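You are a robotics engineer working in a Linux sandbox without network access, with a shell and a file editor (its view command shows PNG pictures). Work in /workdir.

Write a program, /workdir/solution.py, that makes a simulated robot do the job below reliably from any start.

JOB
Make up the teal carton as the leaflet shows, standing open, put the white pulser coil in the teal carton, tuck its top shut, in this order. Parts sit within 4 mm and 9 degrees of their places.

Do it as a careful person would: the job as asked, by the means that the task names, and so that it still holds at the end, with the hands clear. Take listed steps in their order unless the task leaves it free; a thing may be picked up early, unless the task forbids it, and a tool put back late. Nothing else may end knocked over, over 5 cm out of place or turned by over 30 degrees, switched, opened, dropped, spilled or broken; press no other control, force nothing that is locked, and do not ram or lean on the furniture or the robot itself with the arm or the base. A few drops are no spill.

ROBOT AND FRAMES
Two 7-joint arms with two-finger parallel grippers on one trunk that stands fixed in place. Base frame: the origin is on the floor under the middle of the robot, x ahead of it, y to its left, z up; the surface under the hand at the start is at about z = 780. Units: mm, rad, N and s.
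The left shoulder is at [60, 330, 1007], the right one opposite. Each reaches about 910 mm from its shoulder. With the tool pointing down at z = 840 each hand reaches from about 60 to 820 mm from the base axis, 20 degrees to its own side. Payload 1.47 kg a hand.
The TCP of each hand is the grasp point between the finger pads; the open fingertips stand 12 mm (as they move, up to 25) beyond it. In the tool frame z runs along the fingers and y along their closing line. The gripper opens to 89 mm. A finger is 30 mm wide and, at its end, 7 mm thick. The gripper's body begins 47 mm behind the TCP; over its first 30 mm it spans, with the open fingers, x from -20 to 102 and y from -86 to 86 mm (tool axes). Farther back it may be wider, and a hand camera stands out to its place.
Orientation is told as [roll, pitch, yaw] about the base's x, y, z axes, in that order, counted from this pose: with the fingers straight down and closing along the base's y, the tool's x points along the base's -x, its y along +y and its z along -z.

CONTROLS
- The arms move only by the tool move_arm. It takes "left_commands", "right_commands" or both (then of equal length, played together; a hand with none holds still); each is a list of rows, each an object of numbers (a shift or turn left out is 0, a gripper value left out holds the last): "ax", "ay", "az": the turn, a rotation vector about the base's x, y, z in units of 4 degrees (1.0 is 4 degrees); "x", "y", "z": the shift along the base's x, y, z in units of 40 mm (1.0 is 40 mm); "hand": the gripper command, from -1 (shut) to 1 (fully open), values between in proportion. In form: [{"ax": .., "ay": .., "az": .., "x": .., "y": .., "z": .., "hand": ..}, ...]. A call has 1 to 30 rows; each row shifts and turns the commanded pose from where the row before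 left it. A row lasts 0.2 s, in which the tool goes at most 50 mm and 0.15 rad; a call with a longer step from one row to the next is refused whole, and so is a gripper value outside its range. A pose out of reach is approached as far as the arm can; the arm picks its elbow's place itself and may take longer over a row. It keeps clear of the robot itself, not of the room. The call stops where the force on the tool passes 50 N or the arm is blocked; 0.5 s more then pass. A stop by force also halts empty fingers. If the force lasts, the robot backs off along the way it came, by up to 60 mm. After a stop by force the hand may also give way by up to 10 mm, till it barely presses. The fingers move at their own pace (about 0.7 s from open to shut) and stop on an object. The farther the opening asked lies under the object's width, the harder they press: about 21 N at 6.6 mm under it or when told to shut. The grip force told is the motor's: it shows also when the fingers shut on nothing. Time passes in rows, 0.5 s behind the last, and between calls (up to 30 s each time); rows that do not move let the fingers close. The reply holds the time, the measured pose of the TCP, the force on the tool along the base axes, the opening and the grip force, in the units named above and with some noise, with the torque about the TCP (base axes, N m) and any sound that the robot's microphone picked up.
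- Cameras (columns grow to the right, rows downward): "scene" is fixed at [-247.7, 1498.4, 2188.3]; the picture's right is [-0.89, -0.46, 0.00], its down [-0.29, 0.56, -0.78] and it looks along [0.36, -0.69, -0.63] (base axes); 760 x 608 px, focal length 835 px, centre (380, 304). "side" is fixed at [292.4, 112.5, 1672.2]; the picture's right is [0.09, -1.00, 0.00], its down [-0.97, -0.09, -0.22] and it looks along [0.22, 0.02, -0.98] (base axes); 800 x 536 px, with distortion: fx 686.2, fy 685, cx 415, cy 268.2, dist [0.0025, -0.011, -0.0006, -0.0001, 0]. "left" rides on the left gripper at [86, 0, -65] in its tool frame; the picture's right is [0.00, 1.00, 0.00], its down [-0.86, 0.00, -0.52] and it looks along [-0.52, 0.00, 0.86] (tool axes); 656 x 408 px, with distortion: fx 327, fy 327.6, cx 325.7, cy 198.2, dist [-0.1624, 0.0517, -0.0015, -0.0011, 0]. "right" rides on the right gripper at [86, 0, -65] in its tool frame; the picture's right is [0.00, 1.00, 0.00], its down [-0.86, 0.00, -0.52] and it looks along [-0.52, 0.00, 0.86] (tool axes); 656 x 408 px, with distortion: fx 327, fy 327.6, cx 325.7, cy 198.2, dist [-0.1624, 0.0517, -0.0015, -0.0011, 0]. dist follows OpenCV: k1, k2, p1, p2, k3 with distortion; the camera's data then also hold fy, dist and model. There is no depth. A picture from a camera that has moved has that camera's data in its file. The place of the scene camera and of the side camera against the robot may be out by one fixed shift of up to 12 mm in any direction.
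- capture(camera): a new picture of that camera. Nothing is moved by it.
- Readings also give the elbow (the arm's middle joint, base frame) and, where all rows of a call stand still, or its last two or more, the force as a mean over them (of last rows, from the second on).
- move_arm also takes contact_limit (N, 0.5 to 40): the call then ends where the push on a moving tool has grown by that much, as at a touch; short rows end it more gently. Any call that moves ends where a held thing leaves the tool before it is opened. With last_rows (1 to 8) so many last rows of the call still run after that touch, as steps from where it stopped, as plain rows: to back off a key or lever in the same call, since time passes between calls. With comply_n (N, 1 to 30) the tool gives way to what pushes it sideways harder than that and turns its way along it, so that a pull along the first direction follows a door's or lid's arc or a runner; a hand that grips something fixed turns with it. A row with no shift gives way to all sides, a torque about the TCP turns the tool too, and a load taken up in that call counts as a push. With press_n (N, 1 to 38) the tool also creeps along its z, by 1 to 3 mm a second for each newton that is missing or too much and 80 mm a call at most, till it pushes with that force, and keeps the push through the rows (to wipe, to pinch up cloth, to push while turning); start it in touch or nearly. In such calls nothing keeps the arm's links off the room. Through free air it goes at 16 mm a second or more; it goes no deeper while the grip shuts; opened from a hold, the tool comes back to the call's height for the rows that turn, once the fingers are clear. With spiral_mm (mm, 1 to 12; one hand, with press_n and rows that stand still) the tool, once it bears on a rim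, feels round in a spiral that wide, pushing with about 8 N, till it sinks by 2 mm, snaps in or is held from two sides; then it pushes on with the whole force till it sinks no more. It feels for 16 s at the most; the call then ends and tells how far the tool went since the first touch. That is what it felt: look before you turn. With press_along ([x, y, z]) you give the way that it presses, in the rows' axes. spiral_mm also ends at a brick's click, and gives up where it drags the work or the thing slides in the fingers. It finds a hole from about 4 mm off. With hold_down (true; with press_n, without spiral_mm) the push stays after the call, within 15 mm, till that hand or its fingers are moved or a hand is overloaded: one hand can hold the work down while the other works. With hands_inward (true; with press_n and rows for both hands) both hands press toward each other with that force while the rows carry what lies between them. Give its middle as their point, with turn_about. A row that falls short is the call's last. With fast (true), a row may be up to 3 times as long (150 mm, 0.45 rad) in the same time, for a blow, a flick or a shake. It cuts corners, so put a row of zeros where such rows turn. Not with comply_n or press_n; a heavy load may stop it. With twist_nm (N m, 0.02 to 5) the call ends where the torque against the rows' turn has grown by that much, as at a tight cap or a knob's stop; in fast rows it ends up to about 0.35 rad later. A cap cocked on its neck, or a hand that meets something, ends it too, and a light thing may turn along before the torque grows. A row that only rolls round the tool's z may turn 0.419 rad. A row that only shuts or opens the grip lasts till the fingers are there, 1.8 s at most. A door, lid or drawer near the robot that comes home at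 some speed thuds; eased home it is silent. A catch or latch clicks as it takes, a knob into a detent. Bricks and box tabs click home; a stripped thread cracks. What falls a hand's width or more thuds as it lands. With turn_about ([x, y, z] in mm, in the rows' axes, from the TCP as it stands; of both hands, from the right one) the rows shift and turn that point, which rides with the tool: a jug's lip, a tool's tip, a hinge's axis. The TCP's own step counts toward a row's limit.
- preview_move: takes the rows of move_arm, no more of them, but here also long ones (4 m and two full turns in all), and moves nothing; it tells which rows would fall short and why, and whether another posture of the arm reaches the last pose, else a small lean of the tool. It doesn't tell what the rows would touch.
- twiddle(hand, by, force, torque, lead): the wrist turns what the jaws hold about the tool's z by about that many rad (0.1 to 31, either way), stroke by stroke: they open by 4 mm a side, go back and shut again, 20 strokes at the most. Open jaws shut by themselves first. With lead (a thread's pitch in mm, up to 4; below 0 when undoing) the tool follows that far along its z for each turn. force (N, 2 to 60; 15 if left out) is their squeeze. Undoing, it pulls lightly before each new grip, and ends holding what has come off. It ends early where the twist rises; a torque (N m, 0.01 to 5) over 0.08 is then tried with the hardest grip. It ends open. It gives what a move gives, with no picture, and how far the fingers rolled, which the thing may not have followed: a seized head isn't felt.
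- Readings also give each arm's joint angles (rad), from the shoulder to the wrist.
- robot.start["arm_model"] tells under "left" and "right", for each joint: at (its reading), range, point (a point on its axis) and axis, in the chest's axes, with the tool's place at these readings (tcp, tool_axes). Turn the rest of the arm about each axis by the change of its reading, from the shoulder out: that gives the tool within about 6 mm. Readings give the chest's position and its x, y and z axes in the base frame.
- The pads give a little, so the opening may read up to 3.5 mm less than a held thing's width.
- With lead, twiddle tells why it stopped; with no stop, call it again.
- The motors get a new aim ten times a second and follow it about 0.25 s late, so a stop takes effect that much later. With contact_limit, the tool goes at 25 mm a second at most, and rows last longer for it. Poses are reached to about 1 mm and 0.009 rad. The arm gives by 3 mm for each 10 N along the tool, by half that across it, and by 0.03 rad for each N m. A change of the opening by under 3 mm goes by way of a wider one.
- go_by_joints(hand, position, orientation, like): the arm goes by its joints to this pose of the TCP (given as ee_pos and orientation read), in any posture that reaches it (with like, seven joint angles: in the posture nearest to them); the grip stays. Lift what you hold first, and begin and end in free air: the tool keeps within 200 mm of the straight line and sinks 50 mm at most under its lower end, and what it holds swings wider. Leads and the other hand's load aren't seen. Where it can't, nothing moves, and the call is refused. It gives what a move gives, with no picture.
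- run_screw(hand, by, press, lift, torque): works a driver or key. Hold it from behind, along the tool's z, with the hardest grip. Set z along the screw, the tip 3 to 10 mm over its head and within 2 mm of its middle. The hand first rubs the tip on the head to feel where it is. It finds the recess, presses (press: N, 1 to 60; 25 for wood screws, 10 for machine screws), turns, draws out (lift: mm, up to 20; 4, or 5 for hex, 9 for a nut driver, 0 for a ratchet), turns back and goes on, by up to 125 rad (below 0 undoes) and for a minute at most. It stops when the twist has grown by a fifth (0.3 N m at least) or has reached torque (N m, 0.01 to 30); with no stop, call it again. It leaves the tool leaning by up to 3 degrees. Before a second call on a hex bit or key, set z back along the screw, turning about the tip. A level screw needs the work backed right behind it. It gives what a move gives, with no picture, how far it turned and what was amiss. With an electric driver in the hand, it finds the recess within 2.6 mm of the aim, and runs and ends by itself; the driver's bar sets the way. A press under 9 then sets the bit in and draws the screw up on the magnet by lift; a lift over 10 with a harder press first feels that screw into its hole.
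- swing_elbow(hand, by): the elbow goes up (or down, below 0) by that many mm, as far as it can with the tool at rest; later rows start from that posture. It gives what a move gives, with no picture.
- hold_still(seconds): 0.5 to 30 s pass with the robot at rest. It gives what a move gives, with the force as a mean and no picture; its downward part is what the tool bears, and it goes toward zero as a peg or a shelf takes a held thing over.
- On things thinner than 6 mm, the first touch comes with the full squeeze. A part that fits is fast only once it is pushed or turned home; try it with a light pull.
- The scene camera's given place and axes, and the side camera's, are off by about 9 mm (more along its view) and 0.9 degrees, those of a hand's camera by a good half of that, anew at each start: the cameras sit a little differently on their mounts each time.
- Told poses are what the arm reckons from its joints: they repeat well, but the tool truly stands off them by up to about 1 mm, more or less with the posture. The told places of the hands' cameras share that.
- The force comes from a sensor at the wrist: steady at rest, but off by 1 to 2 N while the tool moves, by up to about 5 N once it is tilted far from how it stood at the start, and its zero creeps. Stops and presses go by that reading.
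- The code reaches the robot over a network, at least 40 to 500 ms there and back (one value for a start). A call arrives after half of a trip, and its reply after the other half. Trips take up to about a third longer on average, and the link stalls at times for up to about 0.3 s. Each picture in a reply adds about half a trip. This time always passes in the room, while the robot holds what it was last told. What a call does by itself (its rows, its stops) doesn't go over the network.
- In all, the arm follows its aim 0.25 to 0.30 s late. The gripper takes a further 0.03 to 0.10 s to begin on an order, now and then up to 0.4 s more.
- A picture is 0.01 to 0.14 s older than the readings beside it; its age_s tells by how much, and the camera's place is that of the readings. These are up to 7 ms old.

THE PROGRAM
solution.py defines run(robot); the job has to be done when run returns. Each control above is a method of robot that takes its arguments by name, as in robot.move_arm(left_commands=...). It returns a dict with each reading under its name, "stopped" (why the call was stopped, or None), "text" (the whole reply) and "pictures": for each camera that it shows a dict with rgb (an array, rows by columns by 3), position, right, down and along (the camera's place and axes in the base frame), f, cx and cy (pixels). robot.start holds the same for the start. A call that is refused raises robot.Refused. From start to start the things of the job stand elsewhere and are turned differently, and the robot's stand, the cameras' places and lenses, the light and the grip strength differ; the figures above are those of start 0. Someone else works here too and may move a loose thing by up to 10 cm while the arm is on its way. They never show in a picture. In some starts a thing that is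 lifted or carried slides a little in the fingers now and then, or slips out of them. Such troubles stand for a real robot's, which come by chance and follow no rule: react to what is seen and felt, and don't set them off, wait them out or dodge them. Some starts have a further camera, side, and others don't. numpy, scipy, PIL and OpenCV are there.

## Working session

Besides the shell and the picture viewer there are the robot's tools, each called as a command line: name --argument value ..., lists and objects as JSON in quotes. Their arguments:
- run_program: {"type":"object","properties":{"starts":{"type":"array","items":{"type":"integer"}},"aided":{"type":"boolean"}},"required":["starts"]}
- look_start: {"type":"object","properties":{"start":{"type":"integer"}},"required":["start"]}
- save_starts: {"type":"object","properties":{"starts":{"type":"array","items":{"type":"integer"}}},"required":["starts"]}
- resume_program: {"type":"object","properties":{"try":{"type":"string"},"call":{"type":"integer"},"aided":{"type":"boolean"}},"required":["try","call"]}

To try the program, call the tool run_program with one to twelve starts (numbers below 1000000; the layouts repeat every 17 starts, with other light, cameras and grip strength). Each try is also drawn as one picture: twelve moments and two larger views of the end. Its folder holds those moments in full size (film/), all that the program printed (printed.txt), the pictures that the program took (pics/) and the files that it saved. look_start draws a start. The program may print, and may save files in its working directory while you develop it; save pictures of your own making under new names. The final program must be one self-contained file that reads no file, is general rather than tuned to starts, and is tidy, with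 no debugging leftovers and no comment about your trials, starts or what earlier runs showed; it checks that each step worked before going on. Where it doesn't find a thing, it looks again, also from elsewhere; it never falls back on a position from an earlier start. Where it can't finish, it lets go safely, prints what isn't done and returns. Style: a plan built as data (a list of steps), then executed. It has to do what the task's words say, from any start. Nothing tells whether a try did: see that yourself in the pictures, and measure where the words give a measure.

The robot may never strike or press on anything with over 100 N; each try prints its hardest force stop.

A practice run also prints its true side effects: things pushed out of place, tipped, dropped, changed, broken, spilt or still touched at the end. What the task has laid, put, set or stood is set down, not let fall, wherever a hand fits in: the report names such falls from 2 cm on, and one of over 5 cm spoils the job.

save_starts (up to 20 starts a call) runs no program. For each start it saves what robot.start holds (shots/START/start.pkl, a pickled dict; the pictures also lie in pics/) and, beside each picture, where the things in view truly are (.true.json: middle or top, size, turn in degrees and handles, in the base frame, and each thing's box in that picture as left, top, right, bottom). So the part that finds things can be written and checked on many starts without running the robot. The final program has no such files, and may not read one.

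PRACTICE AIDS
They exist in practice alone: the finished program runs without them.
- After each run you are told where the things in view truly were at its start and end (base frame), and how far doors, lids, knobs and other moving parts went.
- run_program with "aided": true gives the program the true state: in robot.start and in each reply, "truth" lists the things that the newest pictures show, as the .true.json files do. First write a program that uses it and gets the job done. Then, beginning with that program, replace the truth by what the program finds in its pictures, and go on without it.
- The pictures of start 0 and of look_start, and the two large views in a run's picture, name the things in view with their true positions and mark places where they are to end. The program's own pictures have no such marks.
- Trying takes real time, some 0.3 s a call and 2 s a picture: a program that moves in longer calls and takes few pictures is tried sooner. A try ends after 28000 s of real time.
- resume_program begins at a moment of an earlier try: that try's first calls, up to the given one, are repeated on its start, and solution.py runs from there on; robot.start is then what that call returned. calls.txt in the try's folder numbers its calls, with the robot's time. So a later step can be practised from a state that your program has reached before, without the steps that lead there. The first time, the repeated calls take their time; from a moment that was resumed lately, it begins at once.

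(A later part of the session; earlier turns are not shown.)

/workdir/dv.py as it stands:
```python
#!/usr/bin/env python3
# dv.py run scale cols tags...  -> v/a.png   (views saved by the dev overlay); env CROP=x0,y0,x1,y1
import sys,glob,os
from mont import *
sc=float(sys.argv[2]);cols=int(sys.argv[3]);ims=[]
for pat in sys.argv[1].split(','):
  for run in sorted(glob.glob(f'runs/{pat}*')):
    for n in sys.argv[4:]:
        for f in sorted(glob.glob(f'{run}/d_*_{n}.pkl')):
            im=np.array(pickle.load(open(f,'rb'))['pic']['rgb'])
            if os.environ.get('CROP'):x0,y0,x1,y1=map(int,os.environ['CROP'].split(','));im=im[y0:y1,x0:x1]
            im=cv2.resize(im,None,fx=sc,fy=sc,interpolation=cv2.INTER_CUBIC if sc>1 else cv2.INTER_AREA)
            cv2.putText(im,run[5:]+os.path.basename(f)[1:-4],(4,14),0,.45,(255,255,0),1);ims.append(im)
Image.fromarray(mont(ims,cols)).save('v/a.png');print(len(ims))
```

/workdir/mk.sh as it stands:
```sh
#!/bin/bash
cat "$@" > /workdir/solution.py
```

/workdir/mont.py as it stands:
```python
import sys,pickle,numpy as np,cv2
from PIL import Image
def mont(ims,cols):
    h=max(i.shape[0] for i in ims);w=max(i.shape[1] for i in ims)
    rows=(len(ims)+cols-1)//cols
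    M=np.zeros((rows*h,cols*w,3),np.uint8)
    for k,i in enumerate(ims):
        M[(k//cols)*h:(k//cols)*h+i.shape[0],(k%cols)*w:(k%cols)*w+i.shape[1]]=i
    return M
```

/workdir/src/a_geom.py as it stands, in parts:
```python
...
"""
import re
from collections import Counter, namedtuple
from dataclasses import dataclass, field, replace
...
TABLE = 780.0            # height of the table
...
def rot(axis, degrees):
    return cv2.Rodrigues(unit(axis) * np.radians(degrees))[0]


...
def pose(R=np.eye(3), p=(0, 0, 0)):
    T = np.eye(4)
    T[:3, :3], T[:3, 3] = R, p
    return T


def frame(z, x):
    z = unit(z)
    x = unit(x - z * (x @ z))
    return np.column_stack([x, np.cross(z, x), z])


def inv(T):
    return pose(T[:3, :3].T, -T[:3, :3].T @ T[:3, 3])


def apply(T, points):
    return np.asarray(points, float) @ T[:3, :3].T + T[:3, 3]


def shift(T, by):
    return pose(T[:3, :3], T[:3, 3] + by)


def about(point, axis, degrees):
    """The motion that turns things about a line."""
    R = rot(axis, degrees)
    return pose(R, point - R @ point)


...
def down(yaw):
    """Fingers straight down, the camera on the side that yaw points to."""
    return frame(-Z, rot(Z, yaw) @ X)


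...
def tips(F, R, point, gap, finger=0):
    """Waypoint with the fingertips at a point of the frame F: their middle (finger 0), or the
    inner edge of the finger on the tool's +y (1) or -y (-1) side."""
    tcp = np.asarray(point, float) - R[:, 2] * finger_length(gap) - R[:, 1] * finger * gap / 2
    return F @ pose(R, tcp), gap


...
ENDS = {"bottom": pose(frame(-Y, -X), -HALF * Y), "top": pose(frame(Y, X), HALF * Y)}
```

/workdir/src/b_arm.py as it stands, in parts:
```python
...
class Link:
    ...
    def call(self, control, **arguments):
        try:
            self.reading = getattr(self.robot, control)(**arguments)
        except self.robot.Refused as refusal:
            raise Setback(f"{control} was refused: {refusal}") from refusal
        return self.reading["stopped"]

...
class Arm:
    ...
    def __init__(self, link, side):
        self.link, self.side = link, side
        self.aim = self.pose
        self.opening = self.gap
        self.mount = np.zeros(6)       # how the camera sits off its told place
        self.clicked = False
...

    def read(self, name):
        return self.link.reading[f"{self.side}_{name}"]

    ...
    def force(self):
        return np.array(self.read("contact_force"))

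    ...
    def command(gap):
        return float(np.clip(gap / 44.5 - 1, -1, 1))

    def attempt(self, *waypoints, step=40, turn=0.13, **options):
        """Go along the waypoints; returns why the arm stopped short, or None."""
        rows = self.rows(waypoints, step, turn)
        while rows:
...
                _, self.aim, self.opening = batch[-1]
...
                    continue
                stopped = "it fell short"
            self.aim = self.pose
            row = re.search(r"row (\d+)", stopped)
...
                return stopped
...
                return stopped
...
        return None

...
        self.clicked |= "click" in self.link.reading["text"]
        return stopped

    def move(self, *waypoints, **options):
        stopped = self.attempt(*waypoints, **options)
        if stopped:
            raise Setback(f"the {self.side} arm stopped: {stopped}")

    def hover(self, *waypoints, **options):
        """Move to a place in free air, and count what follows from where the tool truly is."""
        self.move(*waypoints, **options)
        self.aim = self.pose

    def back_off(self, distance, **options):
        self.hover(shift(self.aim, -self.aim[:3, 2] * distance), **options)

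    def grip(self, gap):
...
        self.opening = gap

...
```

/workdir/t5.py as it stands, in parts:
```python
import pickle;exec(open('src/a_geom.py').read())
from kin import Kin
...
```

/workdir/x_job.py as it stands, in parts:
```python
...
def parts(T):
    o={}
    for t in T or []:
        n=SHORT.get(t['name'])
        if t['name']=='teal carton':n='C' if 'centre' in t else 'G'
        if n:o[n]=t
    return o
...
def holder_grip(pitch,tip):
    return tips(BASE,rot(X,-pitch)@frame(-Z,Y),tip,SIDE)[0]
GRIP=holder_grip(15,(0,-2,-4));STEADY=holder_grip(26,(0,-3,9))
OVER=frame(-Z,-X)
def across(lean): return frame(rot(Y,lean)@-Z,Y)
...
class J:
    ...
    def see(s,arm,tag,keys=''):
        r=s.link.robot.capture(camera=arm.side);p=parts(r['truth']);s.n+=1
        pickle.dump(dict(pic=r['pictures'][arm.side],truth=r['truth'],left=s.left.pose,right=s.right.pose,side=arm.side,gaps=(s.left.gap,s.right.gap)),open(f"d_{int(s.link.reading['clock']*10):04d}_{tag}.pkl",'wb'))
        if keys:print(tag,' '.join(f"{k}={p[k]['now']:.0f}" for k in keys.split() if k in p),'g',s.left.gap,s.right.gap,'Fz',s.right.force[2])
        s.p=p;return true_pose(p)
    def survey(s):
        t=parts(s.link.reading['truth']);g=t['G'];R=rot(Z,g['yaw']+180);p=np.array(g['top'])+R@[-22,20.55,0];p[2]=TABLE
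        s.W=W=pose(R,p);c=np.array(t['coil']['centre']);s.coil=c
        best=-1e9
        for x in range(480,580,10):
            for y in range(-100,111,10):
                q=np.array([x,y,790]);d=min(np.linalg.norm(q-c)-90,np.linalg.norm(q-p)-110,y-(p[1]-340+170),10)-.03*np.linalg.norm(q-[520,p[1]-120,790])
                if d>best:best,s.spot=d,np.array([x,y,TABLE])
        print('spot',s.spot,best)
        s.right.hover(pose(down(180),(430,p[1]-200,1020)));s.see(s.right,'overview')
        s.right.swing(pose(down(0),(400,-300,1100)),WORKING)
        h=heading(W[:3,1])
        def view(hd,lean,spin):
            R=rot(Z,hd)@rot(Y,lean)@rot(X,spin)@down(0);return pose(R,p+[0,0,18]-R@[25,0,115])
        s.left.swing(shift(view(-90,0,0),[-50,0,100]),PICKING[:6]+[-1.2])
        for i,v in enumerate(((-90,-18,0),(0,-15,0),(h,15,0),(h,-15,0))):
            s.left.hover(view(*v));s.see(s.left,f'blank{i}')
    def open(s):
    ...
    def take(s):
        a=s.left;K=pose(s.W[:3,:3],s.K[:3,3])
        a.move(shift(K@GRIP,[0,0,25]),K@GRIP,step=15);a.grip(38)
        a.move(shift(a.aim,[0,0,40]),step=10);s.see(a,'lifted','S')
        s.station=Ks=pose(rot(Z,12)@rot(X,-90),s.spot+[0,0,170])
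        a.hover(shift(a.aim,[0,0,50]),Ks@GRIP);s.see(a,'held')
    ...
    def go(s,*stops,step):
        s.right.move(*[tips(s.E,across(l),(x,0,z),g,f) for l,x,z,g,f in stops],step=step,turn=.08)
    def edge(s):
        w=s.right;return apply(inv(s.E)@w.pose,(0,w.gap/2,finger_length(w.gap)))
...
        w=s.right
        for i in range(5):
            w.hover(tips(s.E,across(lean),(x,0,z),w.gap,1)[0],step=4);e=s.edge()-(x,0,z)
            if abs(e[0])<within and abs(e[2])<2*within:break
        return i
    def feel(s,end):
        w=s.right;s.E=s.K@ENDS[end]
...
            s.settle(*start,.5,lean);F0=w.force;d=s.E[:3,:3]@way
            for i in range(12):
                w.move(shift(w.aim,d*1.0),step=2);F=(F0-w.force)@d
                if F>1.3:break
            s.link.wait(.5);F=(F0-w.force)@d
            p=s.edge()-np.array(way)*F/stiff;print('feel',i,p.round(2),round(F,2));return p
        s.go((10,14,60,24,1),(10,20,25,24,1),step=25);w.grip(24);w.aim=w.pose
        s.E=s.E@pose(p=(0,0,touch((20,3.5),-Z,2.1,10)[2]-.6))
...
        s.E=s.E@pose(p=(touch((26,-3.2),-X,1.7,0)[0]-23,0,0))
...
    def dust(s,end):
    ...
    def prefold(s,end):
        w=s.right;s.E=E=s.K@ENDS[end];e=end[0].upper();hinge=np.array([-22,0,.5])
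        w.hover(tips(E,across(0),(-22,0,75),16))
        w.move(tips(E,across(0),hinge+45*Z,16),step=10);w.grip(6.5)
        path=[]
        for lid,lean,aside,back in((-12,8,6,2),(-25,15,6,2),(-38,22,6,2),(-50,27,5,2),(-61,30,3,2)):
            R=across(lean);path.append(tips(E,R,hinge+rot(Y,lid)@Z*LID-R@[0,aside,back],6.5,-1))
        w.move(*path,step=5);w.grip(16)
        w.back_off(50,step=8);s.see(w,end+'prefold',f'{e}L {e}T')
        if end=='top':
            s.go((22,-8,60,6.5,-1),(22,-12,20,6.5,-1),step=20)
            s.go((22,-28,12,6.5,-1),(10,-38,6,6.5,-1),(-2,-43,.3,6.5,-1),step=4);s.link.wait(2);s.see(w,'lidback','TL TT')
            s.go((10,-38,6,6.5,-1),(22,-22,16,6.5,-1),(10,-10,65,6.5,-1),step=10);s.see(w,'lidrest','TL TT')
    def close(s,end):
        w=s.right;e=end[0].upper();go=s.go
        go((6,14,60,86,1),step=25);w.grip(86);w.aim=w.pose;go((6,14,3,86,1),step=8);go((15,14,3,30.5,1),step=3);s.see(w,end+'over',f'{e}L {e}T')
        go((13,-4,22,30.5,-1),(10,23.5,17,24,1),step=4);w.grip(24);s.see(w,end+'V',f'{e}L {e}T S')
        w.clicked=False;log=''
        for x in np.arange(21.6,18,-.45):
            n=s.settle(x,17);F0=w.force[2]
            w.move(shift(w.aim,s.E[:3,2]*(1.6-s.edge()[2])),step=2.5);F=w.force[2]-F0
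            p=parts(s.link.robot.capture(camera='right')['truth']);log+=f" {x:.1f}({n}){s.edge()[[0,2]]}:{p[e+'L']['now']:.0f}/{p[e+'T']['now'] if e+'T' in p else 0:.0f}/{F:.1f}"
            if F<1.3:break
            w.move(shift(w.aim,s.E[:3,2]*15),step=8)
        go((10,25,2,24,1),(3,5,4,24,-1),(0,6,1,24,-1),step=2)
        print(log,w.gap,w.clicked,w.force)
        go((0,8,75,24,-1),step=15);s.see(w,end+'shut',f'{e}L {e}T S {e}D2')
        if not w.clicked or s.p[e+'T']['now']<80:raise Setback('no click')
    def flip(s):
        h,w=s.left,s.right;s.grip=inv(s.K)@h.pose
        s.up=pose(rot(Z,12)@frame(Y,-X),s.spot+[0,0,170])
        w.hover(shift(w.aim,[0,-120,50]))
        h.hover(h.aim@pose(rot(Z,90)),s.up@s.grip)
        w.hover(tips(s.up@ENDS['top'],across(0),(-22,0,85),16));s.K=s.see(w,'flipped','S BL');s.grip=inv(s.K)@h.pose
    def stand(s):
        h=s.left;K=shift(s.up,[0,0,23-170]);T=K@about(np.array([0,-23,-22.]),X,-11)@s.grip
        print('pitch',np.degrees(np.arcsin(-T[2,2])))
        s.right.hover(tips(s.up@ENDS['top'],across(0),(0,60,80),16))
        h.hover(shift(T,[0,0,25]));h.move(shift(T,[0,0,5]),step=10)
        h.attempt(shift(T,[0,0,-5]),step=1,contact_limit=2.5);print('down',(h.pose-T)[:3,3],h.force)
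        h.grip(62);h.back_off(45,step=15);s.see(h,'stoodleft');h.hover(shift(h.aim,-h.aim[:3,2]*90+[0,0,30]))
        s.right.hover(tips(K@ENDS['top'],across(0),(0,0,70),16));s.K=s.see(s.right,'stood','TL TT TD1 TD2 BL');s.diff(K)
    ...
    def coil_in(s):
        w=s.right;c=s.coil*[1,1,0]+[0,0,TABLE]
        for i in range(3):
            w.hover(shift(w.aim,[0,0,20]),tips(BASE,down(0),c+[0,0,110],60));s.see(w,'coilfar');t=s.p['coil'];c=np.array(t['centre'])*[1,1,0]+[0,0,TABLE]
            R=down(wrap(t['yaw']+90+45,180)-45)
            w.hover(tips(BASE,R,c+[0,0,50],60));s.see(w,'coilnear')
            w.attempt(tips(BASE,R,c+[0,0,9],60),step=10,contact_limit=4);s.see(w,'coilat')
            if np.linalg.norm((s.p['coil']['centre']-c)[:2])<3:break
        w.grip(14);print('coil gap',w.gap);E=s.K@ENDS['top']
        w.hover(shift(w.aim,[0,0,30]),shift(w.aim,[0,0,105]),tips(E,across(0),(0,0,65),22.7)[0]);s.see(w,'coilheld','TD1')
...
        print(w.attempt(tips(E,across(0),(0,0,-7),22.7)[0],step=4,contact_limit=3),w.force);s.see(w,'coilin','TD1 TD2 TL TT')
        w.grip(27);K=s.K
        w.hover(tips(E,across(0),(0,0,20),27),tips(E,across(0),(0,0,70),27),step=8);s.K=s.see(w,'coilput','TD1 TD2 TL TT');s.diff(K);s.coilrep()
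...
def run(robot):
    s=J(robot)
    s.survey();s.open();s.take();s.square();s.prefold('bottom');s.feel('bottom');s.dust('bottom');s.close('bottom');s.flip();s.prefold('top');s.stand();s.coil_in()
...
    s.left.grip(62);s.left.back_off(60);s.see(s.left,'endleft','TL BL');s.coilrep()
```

```bash
cd /workdir && python3 - <<'E'
s=open('src/b_arm.py').read()
a=s.index("    def attempt(");b=s.index("    def move(")
s=s[:a]+'''    def attempt(self, *waypoints, step=40, turn=0.13, **options):
        """Go along the waypoints; returns why the arm stopped short, or None."""
        rows = self.rows(waypoints, step, turn)
        while rows:
            batch = rows[:30]
            stopped = self.send([row for row, _, _ in batch], **options)
            if not stopped:
                _, self.aim, self.opening = batch[-1]
                rows = rows[30:]
                if np.linalg.norm((self.pose - self.aim)[:3, 3]) < 6:
                    continue
                stopped = "it fell short"
            self.aim = self.pose
            row = re.search(r"row (\\d+)", stopped)
            if "held thing left" not in stopped or not row:
                return stopped
            # Flaps that slip off the fingers cause this stop too; a real loss shows in the opening.
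            if self.load and self.gap < self.load - 3:
                return stopped
            rest = rows[min(int(row.group(1)), len(rows)) - 1:]
            rows = self.rows([(T, gap) for _, T, gap in rest], step, turn)
        return None

    def send(self, rows, **options):
        stopped = self.link.call("move_arm", **{f"{self.side}_commands": rows}, **options)
        self.clicked |= "click" in self.link.reading["text"]
        return stopped

'''+s[b:]
s=s.replace('''        self.link.call("move_arm", **{f"{self.side}_commands": [{"hand": self.command(gap)}]})
        self.clicked |= "click" in self.link.reading["text"]
''','''        self.send([{"hand": self.command(gap)}])
''')
s=s.replace("        self.clicked = False\n","        self.clicked = False\n        self.load = 0                  # width of the thing held\n")
open('src/b_arm.py','w').write(s)
s=open('src/a_geom.py').read()
s=s.replace("from collections","import re\nfrom collections");open('src/a_geom.py','w').write(s)
s=open('x_job.py').read()
s=s.replace("GRIP=holder_grip(15,(0,-3,-4))","GRIP=holder_grip(15,(0,-2,-4))")
s=s.replace("def settle(s,x,z,within=.3):","def settle(s,x,z,within=.3,lean=10):").replace("w.hover(tips(s.E,across(10),(x,0,z),w.gap,1)[0],step=4)","w.hover(tips(s.E,across(lean),(x,0,z),w.gap,1)[0],step=4)")
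s=s.replace("def touch(start,way,stiff):","def touch(start,way,stiff,lean):").replace("s.settle(*start,.5)","s.settle(*start,.5,lean)").replace("-Z,2.1)","-Z,2.1,10)")
s=s.replace("s.go((10,20,3,24,1),(10,26,3,24,1),step=5)","s.go((10,20,3,24,1),(0,26,3,24,1),step=5)").replace("touch((26,-1.8),-X,1.7)","touch((26,-3.2),-X,1.7,0)").replace("s.go((10,26,-1.8,24,1),(10,26,10,24,1)","s.go((0,26,-3,24,1),(5,26,10,24,1)")
s=s.replace("(-4,-43,-.5,6.5,-1)","(-2,-43,.3,6.5,-1)")
open('x_job.py','w').write(s)
E
./mk.sh src/a_geom.py src/b_arm.py x_job.py
```

```text
(no output)
```

run_program --starts '[1,9]' --aided true

```text
start 1: the program crashed; ended at 211 s after 142 calls; force stops 1, the hardest at 50 N; side effects: none; picture: runs/042_start1/film.png
truly, at the start (base frame, mm): white pulser coil middle [534.0, -44.0, 790.0], turned 138.0 degrees; teal carton top [547.0, 56.0, 819.0], turned -180.0 degrees; top tuck middle [503.0, 149.0, 802.0], turned to 0.0 degrees (shut 90.0, open 0.0); top lid middle [503.0, 121.0, 802.0], turned to 0.0 degrees (shut 90.0, open 0.0); carton panel middle [503.0, 76.0, 802.0], turned to 6.0 degrees (shut 0.0, open 90.0); side panel middle [503.0, 76.0, 799.0], turned to 6.0 degrees (shut 0.0, open 90.0); bottom label-side dust flap middle [502.0, 44.0, 799.0], turned to -0.0 degrees (shut 90.0, open 0.0); top far-side dust flap middle [546.0, 109.0, 800.0], turned to 0.0 degrees (shut 90.0, open 0.0); carton panel middle [547.0, 77.0, 800.0], turned to 6.0 degrees (shut 0.0, open 90.0); blank rest middle [528.0, 77.0, 789.0], turned -90.0 degrees; back box flap middle [565.0, -344.0, 915.0], turned to -18.0 degrees (shut 90.0, open -18.0); bottom far-side dust flap middle [549.0, 44.0, 799.0], turned to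 0.0 degrees (shut 90.0, open 0.0); bottom lid middle [547.0, 32.0, 796.0], turned to -0.0 degrees (shut 90.0, open 0.0); bottom tuck middle [548.0, 5.0, 796.0], turned to -0.0 degrees (shut 90.0, open 0.0); left box flap middle [456.0, -430.0, 912.0], turned to -18.0 degrees (shut 90.0, open -18.0); sealed carton middle [495.0, -383.0, 850.0], turned 0.0 degrees
truly, at the end (base frame, mm): teal carton middle [440.0, -119.0, 780.0], turned 160.0 degrees; white pulser coil middle [506.0, -74.0, 790.0], turned 34.0 degrees; teal carton top [432.0, -138.0, 803.0], turned 160.0 degrees; top tuck middle [462.0, -55.0, 813.0], turned to 64.2 degrees (shut 90.0, open 0.0); top lid middle [454.0, -77.0, 822.0], turned to 7.6 degrees (shut 90.0, open 0.0); top far-side dust flap middle [469.0, -96.0, 804.0], turned to 10.1 degrees (shut 90.0, open 0.0); carton panel middle [438.0, -119.0, 825.0], turned to 88.0 degrees (shut 0.0, open 90.0); carton panel middle [460.0, -127.0, 803.0], turned to 88.0 degrees (shut 0.0, open 90.0); top label-side dust flap middle [419.0, -83.0, 801.0], turned to -57.4 degrees (shut 90.0, open 0.0); bottom tuck middle [434.0, -134.0, 822.0], turned to 104.1 degrees (shut 90.0, open 0.0); side panel middle [418.0, -111.0, 803.0], turned to 88.0 degrees (shut 0.0, open 90.0); bottom far-side dust flap middle [442.0, -143.0, 801.0], turned to 89.3 degrees (shut 90.0, open 0.0); bottom lid middle [432.0, -141.0, 803.0], turned to 90.0 degrees (shut 90.0, open 0.0); bottom label-side dust flap middle [421.0, -134.0, 804.0], turned to 96.6 degrees (shut 90.0, open 0.0); blank rest middle [547.0, 62.0, 789.0], turned -93.0 degrees; carton leaflet middle [753.0, -108.0, 913.0], turned -91.0 degrees
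truly, parts that move: top tuck turns from 90 (shut) to 0 (open) degrees: 0 at the start, 0 to 86.6 on the way, 64.2 at the end; top lid turns from 90 (shut) to 0 (open) degrees: 0 at the start, -91.2 to 8.5 on the way, 7.6 at the end; carton panel turns from 0 (shut) to 90 (open) degrees: 6 at the start, 6 to 6 on the way, 6 at the end; side panel turns from 0 (shut) to 90 (open) degrees: 6 at the start, 6 to 132.6 on the way, 88 at the end; bottom label-side dust flap turns from 90 (shut) to 0 (open) degrees: -0 at the start, -0 to 96.7 on the way, 96.6 at the end; top far-side dust flap turns from 90 (shut) to 0 (open) degrees: 0 at the start, 0 to 10.8 on the way, 10.1 at the end; carton panel turns from 0 (shut) to 90 (open) degrees: 6 at the start, 6 to 6 on the way, 6 at the end; back box flap turns from 90 (shut) to -18 (open) degrees: -18 at the start, -18 to -18 on the way, -18 at the end
spot [ 480. -100.  780.] -14.283405442283339
tube S=93 g 76.0 88.7 Fz -0.1
lifted S=91 g 45.5 88.7 Fz -0.1
station0 S=90 g 45.5 59.9 Fz 0.3
off [-0.3  1.3 -0.1] [0.  0.  0.4]
squared S=90 g 45.5 58.0 Fz -0.2
off [-0.5 -0.  -0. ] [0.1 0.2 0.2]
bottomprefold BL=-29 BT=71 g 45.5 16.4 Fz 0.5
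feel 2 [20.4 -0.1  1.9] 1.8
feel 4 [23.   0.1 -2.9] 2.02
bottomdust BD1=48 BD2=88 BL=-29 BT=71 S=90 g 45.5 7.2 Fz 0.1
bottomover BL=30 BT=71 g 45.5 30.8 Fz 0.4
bottomV BL=46 BT=71 S=90 g 45.5 23.6 Fz 0.4
 21.6(2)[23.6  4.4]:62/60/5.3 21.2(0)[20.1  1.4]:76/104/0.4 23.6 True [ 0.9 -1.   2.1]
bottomshut BL=90 BT=104 S=90 BD2=97 g 45.5 23.6 Fz 0.0
flipped S=90 BL=90 g 45.5 15.7 Fz 0.3
topprefold TL=-30 TT=76 g 45.5 15.7 Fz 0.1
lidback TL=-91 TT=76 g 45.5 5.6 Fz 0.1
lidrest TL=-62 TT=76 g 45.5 5.6 Fz 0.3
pitch 26.421776608825468
down [ 0.8  0.4 -0.3] [ 0.8  0.9 -0.4]
stood TL=-49 TT=76 TD1=0 TD2=-0 BL=90 g 62.5 15.7 Fz 0.7
  moved [ 0.3  0.5 22.6] [ 0.  31.4 -0. ]
coil gap 30.8
coilheld TD1=10 g 62.5 13.7 Fz 0.3
stopped in row 10 (right hand): the force on the tool changed by as much as was asked; the commanded pose now lies on the row's line, as far along as the tool got [ 0.1 -0.1  1. ]
coilin TD1=10 TD2=-57 TL=7 TT=64 g 62.5 13.7 Fz 1.0
coilput TD1=10 TD2=-57 TL=7 TT=64 g 62.5 26.8 Fz 0.0
  moved [41.4 -0.5 -0.1] [ 102.9 -103.4  -39.2]
  coil in K [13.3 37.8 57.8] -2.0 0
Traceback (most recent call last):
  File "solution.py", line 441, in run
    s.steady();s.feel('top');s.sweep();s.close('top')
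    ~~~~~~~~^^
  File "solution.py", line 436, in steady
    h.hover((shift(T,-T[:3,2]*50),62));s.see(h,'steadyleft');h.move(T,step=10);h.grip(40);print('steady',h.gap,h.force)
    ~~~~~~~^^^^^^^^^^^^^^^^^^^^^^^^^^^
  File "solution.py", line 215, in hover
    self.move(*waypoints, **options)
    ~~~~~~~~~^^^^^^^^^^^^^^^^^^^^^^^
  File "solution.py", line 211, in move
    raise Setback(f"the {self.side} arm stopped: {stopped}")
<run_path>.Setback: the left arm stopped: stopped in row 14 (left hand): the force on the tool passed its limit at 50 N (the readings are from after the stop); the commanded pose is now the measured one

start 9: the program crashed; ended at 279 s after 183 calls; force stops 0; side effects: teal carton is still touched; teal carton  back is still touched; picture: runs/042_start9/film.png
truly, at the start (base frame, mm): white pulser coil middle [530.0, 56.0, 790.0], turned 94.0 degrees; teal carton top [571.0, 212.0, 819.0], turned 171.0 degrees; back box flap middle [565.0, -194.0, 915.0], turned to -18.0 degrees (shut 90.0, open -18.0); top tuck middle [542.0, 311.0, 802.0], turned to 0.0 degrees (shut 90.0, open 0.0); top lid middle [538.0, 283.0, 802.0], turned to 0.0 degrees (shut 90.0, open 0.0); carton panel middle [531.0, 239.0, 802.0], turned to 6.0 degrees (shut 0.0, open 90.0); side panel middle [531.0, 239.0, 799.0], turned to 6.0 degrees (shut 0.0, open 90.0); top far-side dust flap middle [578.0, 265.0, 800.0], turned to 0.0 degrees (shut 90.0, open 0.0); carton panel middle [574.0, 233.0, 800.0], turned to 6.0 degrees (shut 0.0, open 90.0); bottom label-side dust flap middle [524.0, 208.0, 799.0], turned to -0.0 degrees (shut 90.0, open 0.0); left box flap middle [456.0, -280.0, 912.0], turned to -18.0 degrees (shut 90.0, open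 -18.0); sealed carton middle [495.0, -233.0, 850.0], turned 0.0 degrees; blank rest middle [555.0, 236.0, 789.0], turned -99.0 degrees; sealed carton middle [542.0, -233.0, 850.0], turned 0.0 degrees; bottom far-side dust flap middle [570.0, 200.0, 799.0], turned to 0.0 degrees (shut 90.0, open 0.0); bottom lid middle [567.0, 189.0, 796.0], turned to -0.0 degrees (shut 90.0, open 0.0)
truly, at the end (base frame, mm): teal carton middle [456.0, 109.0, 803.0], turned -58.0 degrees; white pulser coil middle [472.0, 119.0, 792.0], turned 32.0 degrees; teal carton top [475.0, 120.0, 783.0], turned -58.0 degrees; carton panel middle [464.0, 139.0, 803.0], turned to 89.3 degrees (shut 0.0, open 90.0); top far-side dust flap middle [465.0, 140.0, 836.0], turned to 0.0 degrees (shut 90.0, open 0.0); bottom far-side dust flap middle [469.0, 129.0, 781.0], turned to 89.2 degrees (shut 90.0, open 0.0); carton panel middle [495.0, 132.0, 803.0], turned to 89.2 degrees (shut 0.0, open 90.0); bottom lid middle [475.0, 120.0, 780.0], turned to 90.0 degrees (shut 90.0, open 0.0); bottom tuck middle [493.0, 131.0, 787.0], turned to 96.0 degrees (shut 90.0, open 0.0); bottom label-side dust flap middle [483.0, 111.0, 781.0], turned to 89.2 degrees (shut 90.0, open 0.0); side panel middle [487.0, 101.0, 803.0], turned to 89.3 degrees (shut 0.0, open 90.0); top lid middle [511.0, 142.0, 836.0], turned to -59.9 degrees (shut 90.0, open 0.0); top label-side dust flap middle [486.0, 100.0, 836.0], turned to -0.0 degrees (shut 90.0, open 0.0); top tuck middle [526.0, 151.0, 854.0], turned to 66.8 degrees (shut 90.0, open 0.0); blank rest middle [556.0, 235.0, 789.0], turned -99.0 degrees; carton leaflet middle [744.0, 62.0, 913.0], turned -92.0 degrees
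truly, parts that move: back box flap turns from 90 (shut) to -18 (open) degrees: -18 at the start, -18 to -18 on the way, -18 at the end; top tuck turns from 90 (shut) to 0 (open) degrees: 0 at the start, 0 to 80.9 on the way, 66.8 at the end; top lid turns from 90 (shut) to 0 (open) degrees: 0 at the start, -91.3 to 0.2 on the way, -59.9 at the end; carton panel turns from 0 (shut) to 90 (open) degrees: 6 at the start, 6 to 6 on the way, 6 at the end; side panel turns from 0 (shut) to 90 (open) degrees: 6 at the start, 5.9 to 134.4 on the way, 89.3 at the end; top far-side dust flap turns from 90 (shut) to 0 (open) degrees: 0 at the start, 0 to 0 on the way, 0 at the end; carton panel turns from 0 (shut) to 90 (open) degrees: 6 at the start, 6 to 6 on the way, 6 at the end; bottom label-side dust flap turns from 90 (shut) to 0 (open) degrees: -0 at the start, -0 to 100 on the way, 89.2 at the end
spot [480. 110. 780.] -17.618808255852294
tube S=86 g 76.6 88.8 Fz 0.2
lifted S=88 g 45.5 88.8 Fz 0.1
station0 S=87 g 45.5 59.7 Fz -0.5
off [-0.2 -0.  -0.4] [ 0.3  0.5 -0.7]
squared S=90 g 45.5 58.1 Fz -0.1
off [-0.2 -0.1 -1.3] [ 0.1  0.1 -0.2]
bottomprefold BL=-29 BT=64 g 45.5 15.8 Fz -0.2
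feel 4 [20.1 -0.3  1. ] 2.3
feel 4 [23.9 -0.1 -3.7] 2.75
bottomdust BD1=48 BD2=87 BL=-28 BT=64 S=90 g 45.5 7.6 Fz -0.1
bottomover BL=36 BT=64 g 45.5 30.4 Fz 0.0
bottomV BL=46 BT=64 S=90 g 45.5 24.4 Fz -0.2
 21.6(0)[23.5  4.9]:60/51/4.9 21.2(0)[22.5  5.9]:57/57/5.8 20.7(0)[22.7  6.3]:57/57/5.9 20.3(4)[20.5  6.7]:54/71/7.0 19.8(0)[20.6  2.3]:76/103/0.1 24.1 True [0.4 0.2 1.4]
bottomshut BL=90 BT=103 S=90 BD2=100 g 45.5 24.1 Fz -0.3
flipped S=90 BL=90 g 45.5 15.5 Fz -0.1
topprefold TL=-29 TT=67 g 45.5 16.5 Fz -0.1
lidback TL=-91 TT=67 g 45.5 6.9 Fz 0.0
lidrest TL=-62 TT=67 g 45.5 6.9 Fz -0.2
pitch 26.25116296115573
down [-0.2 -0.  -0.1] [0.  0.5 0.8]
stood TL=-49 TT=67 TD1=0 TD2=-0 BL=90 g 61.7 15.8 Fz 0.2
  moved [ 3.3  0.5 11.1] [ 0.  19.4 -0. ]
coil gap 23.1
coilheld TD1=0 g 61.7 23.1 Fz -0.6
None [ 0.1 -0.2 -0.3]
coilin TD1=0 TD2=-0 TL=-67 TT=67 g 61.7 22.8 Fz -0.3
coilput TD1=0 TD2=-0 TL=-62 TT=67 g 61.7 27.1 Fz 0.1
  moved [-0.6 -0.  -0.6] [-0.1  0.1  0. ]
  coil in K [  3.4 -11.5   0.9] 0.0 0
steady 45.5 [-0.3  0.  -0.3]
  moved [-0.1  0.  -0.1] [ 0.   0.3 -0.1]
feel 1 [19.3 -0.4  2.5] 1.7
feel 1 [25.2  0.3 -3. ] 2.19
Traceback (most recent call last):
  File "solution.py", line 441, in run
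    s.steady();s.feel('top');s.sweep();s.close('top')
               ~~~~~~^^^^^^^
  File "solution.py", line 351, in feel
    s.go((0,26,-3,24,1),(5,26,10,24,1),(10,14,60,24,1),step=15)
    ~~~~^^^^^^^^^^^^^^^^^^^^^^^^^^^^^^^^^^^^^^^^^^^^^^^^^^^^^^^
  File "solution.py", line 329, in go
    s.right.move(*[tips(s.E,across(l),(x,0,z),g,f) for l,x,z,g,f in stops],step=step,turn=.08)
    ~~~~~~~~~~~~^^^^^^^^^^^^^^^^^^^^^^^^^^^^^^^^^^^^^^^^^^^^^^^^^^^^^^^^^^^^^^^^^^^^^^^^^^^^^^
  File "solution.py", line 211, in move
    raise Setback(f"the {self.side} arm stopped: {stopped}")
<run_path>.Setback: the right arm stopped: it fell short
```

```bash
cd /workdir
python3 - <<'E'
s=open('x_job.py').read()
a=s.index("        go((13,-4,22,30.5,-1)");b=s.index("        go((10,25,2,24,1)")
s=s[:a]+'''        go((13,-4,22,30.5,-1),(10,0,16.5,34,-1),(3,-1,10.8,34,-1),step=4);go((3,-1.3,10.8,29,-1),(3,-1.5,10.8,24,-1),step=2);w.grip(24);s.see(w,end+'V',f'{e}L {e}T S')
        w.clicked=False;log=''
        for x in np.arange(21.4,18,-.55):
            n=s.settle(x,6.2,.35);F0=w.force[2]
            w.move(shift(w.aim,s.E[:3,2]*(1.5-s.edge()[2])),step=1.5);F=w.force[2]-F0
            p=parts(s.link.robot.capture(camera='right')['truth']);log+=f" {x:.1f}({n}){s.edge()[[0,2]]}:{p[e+'L']['now']:.0f}/{p[e+'T']['now'] if e+'T' in p else 0:.0f}/{F:.1f}"
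            if F<1.3:break
            w.move(shift(w.aim,s.E[:3,2]*4.7),step=3)
'''+s[b:]
s=s.replace("STEADY=holder_grip(26,(0,-3,9))","STEADY=holder_grip(25,(0,-2,9))")
s=s.replace("""        h,w=s.left,s.right;s.grip=inv(s.K)@h.pose
""","""        h,w=s.left,s.right;E=s.K@ENDS['bottom']
        w.hover(tips(E,OVER,(0,0,60),60));w.move(tips(E,OVER,(0,0,-9),44)[0],step=15)
        w.grip(41);h.grip(56);w.move(tips(h.pose@inv(STEADY)@ENDS['bottom'],OVER,(0,0,-9),44)[0],step=4,turn=.05)
        h.grip(38);w.grip(58);w.back_off(80);s.K=s.see(w,'regripped','S BL');s.grip=inv(s.K)@h.pose;print('grip err',(s.grip-STEADY)[:3,3],h.gap)
""")
s=s.replace("T=K@about(np.array([0,-23,-22.]),X,-11)@s.grip","T=K@s.grip").replace("        print('pitch',np.degrees(np.arcsin(-T[2,2])))\n","")
s=s.replace("rot(Z,12)@rot(X,-90)","rot(Z,s.yaw)@rot(X,-90)").replace("rot(Z,12)@frame(Y,-X)","rot(Z,s.yaw)@frame(Y,-X)")
a=s.index("        best=-1e9");b=s.index("        s.right.hover(pose(down(180)")
s=s[:a]+'''        best=-1e9;box=np.array(t0['pivot']) if (t0:=next((q for q in s.link.reading['truth'] if q['name']=='back box flap'),None)) else p-[0,340,0]
        rest=apply(W,[(x,y,0) for x in(-40,0,45) for y in(-22,22)])
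        for yaw in(-5,12,22):
          for x in range(470,590,10):
            for y in range(-120,111,10):
                q=np.array([x,y,TABLE]);R=rot(Z,yaw);L=(rest-q)@R
                lane=np.hypot(np.maximum(abs(L[:,0])-55,0),np.maximum(abs(L[:,1]-90)-70,0)).min()
                lc=(c-q)@R;lanec=np.hypot(max(abs(lc[0])-55,0),max(abs(lc[1]-90)-70,0))
                d=min(np.linalg.norm(q-c)-100,0)+min(np.linalg.norm(q+R@[60,0,0]-c)-100,0)*.3+min(lanec-25,0)+min(np.linalg.norm(q-rest,axis=1).min()-75,0)*2+min(y-box[1]-190,0)*2+min(lane-8,0)*2-.03*np.linalg.norm(q-[520,p[1]-120,790])-abs(yaw-12)*.1
                if d>best:best,s.spot,s.yaw=d,q,yaw
        print('spot',s.spot,s.yaw,round(best))
'''+s[b:]
s=s.replace("""    s.survey();s.open()""","""    try:steps(s)
    except Setback as e:print('SETBACK',e,[l for l in s.link.reading['text'].split('\\n') if 'row' in l]);import traceback;print([f.name+str(f.lineno) for f in traceback.extract_tb(e.__traceback__)][2:4])
def steps(s):
    s.survey();s.open()""")
s=s.replace("w.hover(tips(E,across(0),(0,0,30),22.7)[0],step=15)","w.hover(tips(E,across(0),(0,0,30),22.7)[0],step=15);w.hover(tips(E,across(0),(0,0,20),22.7)[0],step=15)")
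open('x_job.py','w').write(s)
E
./mk.sh src/a_geom.py src/b_arm.py x_job.py
```

```text
(no output)
```

run_program --starts '[1,9]' --aided true

```text
start 1: the program ran to its end; ended at 276 s after 200 calls; force stops 0; side effects: none; picture: runs/043_start1/film.png
truly, at the start (base frame, mm): white pulser coil middle [534.0, -44.0, 790.0], turned 138.0 degrees; teal carton top [547.0, 56.0, 819.0], turned -180.0 degrees; top tuck middle [503.0, 149.0, 802.0], turned to 0.0 degrees (shut 90.0, open 0.0); top lid middle [503.0, 121.0, 802.0], turned to 0.0 degrees (shut 90.0, open 0.0); carton panel middle [503.0, 76.0, 802.0], turned to 6.0 degrees (shut 0.0, open 90.0); side panel middle [503.0, 76.0, 799.0], turned to 6.0 degrees (shut 0.0, open 90.0); bottom label-side dust flap middle [502.0, 44.0, 799.0], turned to -0.0 degrees (shut 90.0, open 0.0); top far-side dust flap middle [546.0, 109.0, 800.0], turned to 0.0 degrees (shut 90.0, open 0.0); carton panel middle [547.0, 77.0, 800.0], turned to 6.0 degrees (shut 0.0, open 90.0); blank rest middle [528.0, 77.0, 789.0], turned -90.0 degrees; back box flap middle [565.0, -344.0, 915.0], turned to -18.0 degrees (shut 90.0, open -18.0); bottom far-side dust flap middle [549.0, 44.0, 799.0], turned to 0.0 degrees (shut 90.0, open 0.0); bottom lid middle [547.0, 32.0, 796.0], turned to -0.0 degrees (shut 90.0, open 0.0); bottom tuck middle [548.0, 5.0, 796.0], turned to -0.0 degrees (shut 90.0, open 0.0); left box flap middle [456.0, -430.0, 912.0], turned to -18.0 degrees (shut 90.0, open -18.0); sealed carton middle [495.0, -383.0, 850.0], turned 0.0 degrees
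truly, at the end (base frame, mm): teal carton middle [447.0, -126.0, 803.0], turned -77.0 degrees; white pulser coil middle [467.0, -120.0, 792.0], turned -169.0 degrees; teal carton top [469.0, -121.0, 783.0], turned -77.0 degrees; carton panel middle [464.0, -100.0, 803.0], turned to 89.1 degrees (shut 0.0, open 90.0); top far-side dust flap middle [468.0, -110.0, 825.0], turned to 89.3 degrees (shut 90.0, open 0.0); top lid middle [469.0, -122.0, 826.0], turned to 90.0 degrees (shut 90.0, open 0.0); top tuck middle [449.0, -126.0, 819.0], turned to 98.2 degrees (shut 90.0, open 0.0); bottom far-side dust flap middle [465.0, -111.0, 781.0], turned to 89.2 degrees (shut 90.0, open 0.0); carton panel middle [491.0, -117.0, 803.0], turned to 89.1 degrees (shut 0.0, open 90.0); bottom tuck middle [490.0, -117.0, 787.0], turned to 91.2 degrees (shut 90.0, open 0.0); bottom lid middle [469.0, -121.0, 780.0], turned to 90.0 degrees (shut 90.0, open 0.0); bottom label-side dust flap middle [473.0, -132.0, 781.0], turned to 89.2 degrees (shut 90.0, open 0.0); side panel middle [474.0, -143.0, 803.0], turned to 89.1 degrees (shut 0.0, open 90.0); blank rest middle [528.0, 76.0, 789.0], turned -90.0 degrees; back box flap middle [565.0, -344.0, 915.0], turned to -18.0 degrees (shut 90.0, open -18.0); sealed carton middle [495.0, -383.0, 850.0], turned 0.0 degrees
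truly, parts that move: top tuck turns from 90 (shut) to 0 (open) degrees: 0 at the start, 0 to 98.2 on the way, 98.2 at the end; top lid turns from 90 (shut) to 0 (open) degrees: 0 at the start, -94.3 to 90 on the way, 90 at the end; carton panel turns from 0 (shut) to 90 (open) degrees: 6 at the start, 6 to 6 on the way, 6 at the end; side panel turns from 0 (shut) to 90 (open) degrees: 6 at the start, 5.9 to 134.1 on the way, 89.1 at the end; bottom label-side dust flap turns from 90 (shut) to 0 (open) degrees: -0 at the start, -0 to 100 on the way, 89.2 at the end; top far-side dust flap turns from 90 (shut) to 0 (open) degrees: 0 at the start, 0 to 95 on the way, 89.3 at the end; carton panel turns from 0 (shut) to 90 (open) degrees: 6 at the start, 6 to 6 on the way, 6 at the end; back box flap turns from 90 (shut) to -18 (open) degrees: -18 at the start, -18 to -18 on the way, -18 at the end
spot [ 470. -120.  780.] 12 -16
tube S=103 g 75.6 88.7 Fz -0.1
lifted S=90 g 45.5 88.7 Fz 0.0
station0 S=89 g 45.5 59.9 Fz 0.6
off [-0.6  1.2  1.1] [-0.4  0.3 -0.1]
squared S=90 g 45.5 58.0 Fz -0.4
off [-0.9 -0.   0. ] [-0.2 -0.1 -0. ]
bottomprefold BL=-29 BT=71 g 45.5 15.7 Fz 0.5
feel 3 [20.3 -0.2  1.9] 2.6
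feel 4 [22.7 -0.4 -3.3] 2.31
bottomdust BD1=48 BD2=88 BL=-29 BT=71 S=90 g 45.5 7.6 Fz 0.1
bottomover BL=38 BT=71 g 45.5 28.8 Fz 0.3
bottomV BL=60 BT=87 S=90 g 45.5 23.9 Fz 0.3
 21.4(4)[20.6  1. ]:74/99/0.1 23.9 True [0.2 0.  0.5]
bottomshut BL=90 BT=99 S=90 BD2=100 g 45.5 23.9 Fz 0.1
regripped S=90 BL=90 g 45.5 57.6 Fz 0.1
grip err [ 0.8 -0.1 -0.7] 45.5
flipped S=90 BL=90 g 45.5 15.7 Fz 0.0
topprefold TL=-28 TT=64 g 45.5 15.7 Fz 0.3
lidback TL=-94 TT=64 g 45.5 6.5 Fz 0.4
lidrest TL=-64 TT=64 g 45.5 6.8 Fz 0.1
down [-0.4 -1.1 -0.5] [1.  1.3 0. ]
stood TL=-63 TT=64 TD1=0 TD2=-0 BL=90 g 61.6 16.0 Fz 0.6
  moved [ 0.3  0.5 -0.5] [-0.   0.4 -0. ]
coil gap 22.9
coilheld TD1=0 g 61.6 22.9 Fz -0.3
None [ 0.1 -0.2 -0.1]
coilin TD1=0 TD2=-0 TL=-84 TT=64 g 61.6 22.9 Fz -0.1
coilput TD1=0 TD2=-0 TL=-64 TT=64 g 61.6 27.2 Fz -0.2
  moved [-0.3 -0.  -0.1] [-0.   0.4 -0. ]
  coil in K [  3.  -11.5   1.2] -2.0 0
steady 45.5 [ 0.8  1.  -1. ]
  moved [ 1.2  0.  -0.8] [0.  0.1 0. ]
feel 2 [20.  -0.1  1.9] 1.5
feel 1 [25.3  0.5 -2.8] 1.57
topdust TD1=53 TD2=88 TL=-62 g 45.5 16.0 Fz 0.4
topover TL=42 TT=97 g 45.5 30.4 Fz 0.3
topV TL=66 TT=97 S=89 g 45.5 23.6 Fz 0.2
 21.4(3)[21.6  1.3]:76/98/0.1 23.6 True [ 0.1 -0.9  1.2]
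topshut TL=90 TT=98 S=89 TD2=100 g 45.5 23.6 Fz 0.1
endleft TL=90 BL=90 g 61.6 23.6 Fz 0.3
  coil in K [  1.8 -11.5   1.9] -2.0 0

start 9: the program ran to its end; ended at 152 s after 95 calls; force stops 0; side effects: teal carton is still touched; teal carton  back is still touched; picture: runs/043_start9/film.png
truly, at the start (base frame, mm): white pulser coil middle [530.0, 56.0, 790.0], turned 94.0 degrees; teal carton top [571.0, 212.0, 819.0], turned 171.0 degrees; back box flap middle [565.0, -194.0, 915.0], turned to -18.0 degrees (shut 90.0, open -18.0); top tuck middle [542.0, 311.0, 802.0], turned to 0.0 degrees (shut 90.0, open 0.0); top lid middle [538.0, 283.0, 802.0], turned to 0.0 degrees (shut 90.0, open 0.0); carton panel middle [531.0, 239.0, 802.0], turned to 6.0 degrees (shut 0.0, open 90.0); side panel middle [531.0, 239.0, 799.0], turned to 6.0 degrees (shut 0.0, open 90.0); top far-side dust flap middle [578.0, 265.0, 800.0], turned to 0.0 degrees (shut 90.0, open 0.0); carton panel middle [574.0, 233.0, 800.0], turned to 6.0 degrees (shut 0.0, open 90.0); bottom label-side dust flap middle [524.0, 208.0, 799.0], turned to -0.0 degrees (shut 90.0, open 0.0); left box flap middle [456.0, -280.0, 912.0], turned to -18.0 degrees (shut 90.0, open -18.0); sealed carton middle [495.0, -233.0, 850.0], turned 0.0 degrees; blank rest middle [555.0, 236.0, 789.0], turned -99.0 degrees; sealed carton middle [542.0, -233.0, 850.0], turned 0.0 degrees; bottom far-side dust flap middle [570.0, 200.0, 799.0], turned to 0.0 degrees (shut 90.0, open 0.0); bottom lid middle [567.0, 189.0, 796.0], turned to -0.0 degrees (shut 90.0, open 0.0)
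truly, at the end (base frame, mm): teal carton middle [491.0, -12.0, 950.0], turned -68.0 degrees; white pulser coil middle [530.0, 56.0, 790.0], turned 94.0 degrees; teal carton top [470.0, -20.0, 971.0], turned -68.0 degrees; carton panel middle [462.0, 0.0, 951.0], turned to 89.9 degrees (shut 0.0, open 90.0); top far-side dust flap middle [461.0, 0.0, 918.0], turned to 0.0 degrees (shut 90.0, open 0.0); bottom far-side dust flap middle [467.0, -10.0, 974.0], turned to 80.5 degrees (shut 90.0, open 0.0); carton panel middle [449.0, -29.0, 951.0], turned to 89.9 degrees (shut 0.0, open 90.0); bottom label-side dust flap middle [473.0, -31.0, 971.0], turned to 100.0 degrees (shut 90.0, open 0.0); side panel middle [478.0, -41.0, 951.0], turned to 89.9 degrees (shut 0.0, open 90.0); bottom lid middle [477.0, -18.0, 990.0], turned to 42.5 degrees (shut 90.0, open 0.0); top lid middle [449.0, -29.0, 906.0], turned to 0.4 degrees (shut 90.0, open 0.0); top label-side dust flap middle [479.0, -41.0, 918.0], turned to -0.0 degrees (shut 90.0, open 0.0); bottom tuck middle [460.0, -25.0, 1000.0], turned to 99.0 degrees (shut 90.0, open 0.0); top tuck middle [449.0, -29.0, 879.0], turned to 0.0 degrees (shut 90.0, open 0.0); back box flap middle [565.0, -194.0, 915.0], turned to -18.0 degrees (shut 90.0, open -18.0); sealed carton middle [495.0, -233.0, 850.0], turned 0.0 degrees
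truly, parts that move: back box flap turns from 90 (shut) to -18 (open) degrees: -18 at the start, -18 to -18 on the way, -18 at the end; top tuck turns from 90 (shut) to 0 (open) degrees: 0 at the start, 0 to 0 on the way, 0 at the end; top lid turns from 90 (shut) to 0 (open) degrees: 0 at the start, 0 to 0.4 on the way, 0.4 at the end; carton panel turns from 0 (shut) to 90 (open) degrees: 6 at the start, 6 to 6 on the way, 6 at the end; side panel turns from 0 (shut) to 90 (open) degrees: 6 at the start, 5.9 to 134.4 on the way, 89.9 at the end; top far-side dust flap turns from 90 (shut) to 0 (open) degrees: 0 at the start, 0 to 0 on the way, 0 at the end; carton panel turns from 0 (shut) to 90 (open) degrees: 6 at the start, 6 to 6 on the way, 6 at the end; bottom label-side dust flap turns from 90 (shut) to 0 (open) degrees: -0 at the start, -0 to 100 on the way, 100 at the end
spot [470. -20. 780.] 22 -28
tube S=92 g 76.6 88.8 Fz 0.2
lifted S=90 g 45.5 88.8 Fz 0.0
station0 S=90 g 45.5 60.4 Fz 0.3
off [-0.2 -0.3 -0.2] [-0.1 -0.1  0.5]
squared S=90 g 45.5 58.4 Fz -0.3
off [-0.3 -0.2 -0.6] [-0.2 -0.1  0.4]
bottomprefold BL=-35 BT=75 g 45.5 15.8 Fz -0.1
feel 3 [20.  -0.1  1.1] 2.0
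feel 3 [24.  -0.5 -3.1] 2.55
bottomdust BD1=52 BD2=96 BL=-34 BT=75 S=90 g 45.5 8.9 Fz -0.5
bottomover BL=30 BT=75 g 45.5 30.7 Fz -0.2
bottomV BL=60 BT=86 S=90 g 45.5 23.8 Fz -0.1
 21.4(1)[20.8  1.8]:73/97/0.3 24.4 False [2.9 1.6 5.7]
bottomshut BL=43 BT=99 S=90 BD2=100 g 45.5 23.8 Fz -0.3
SETBACK no click []
['close391']
```

```bash
cd /workdir
CROP=130,90,530,408 ./dv.py 043_start1 1.0 3 coilheld coilin coilput steadied topdust topover
```

```text
6
```

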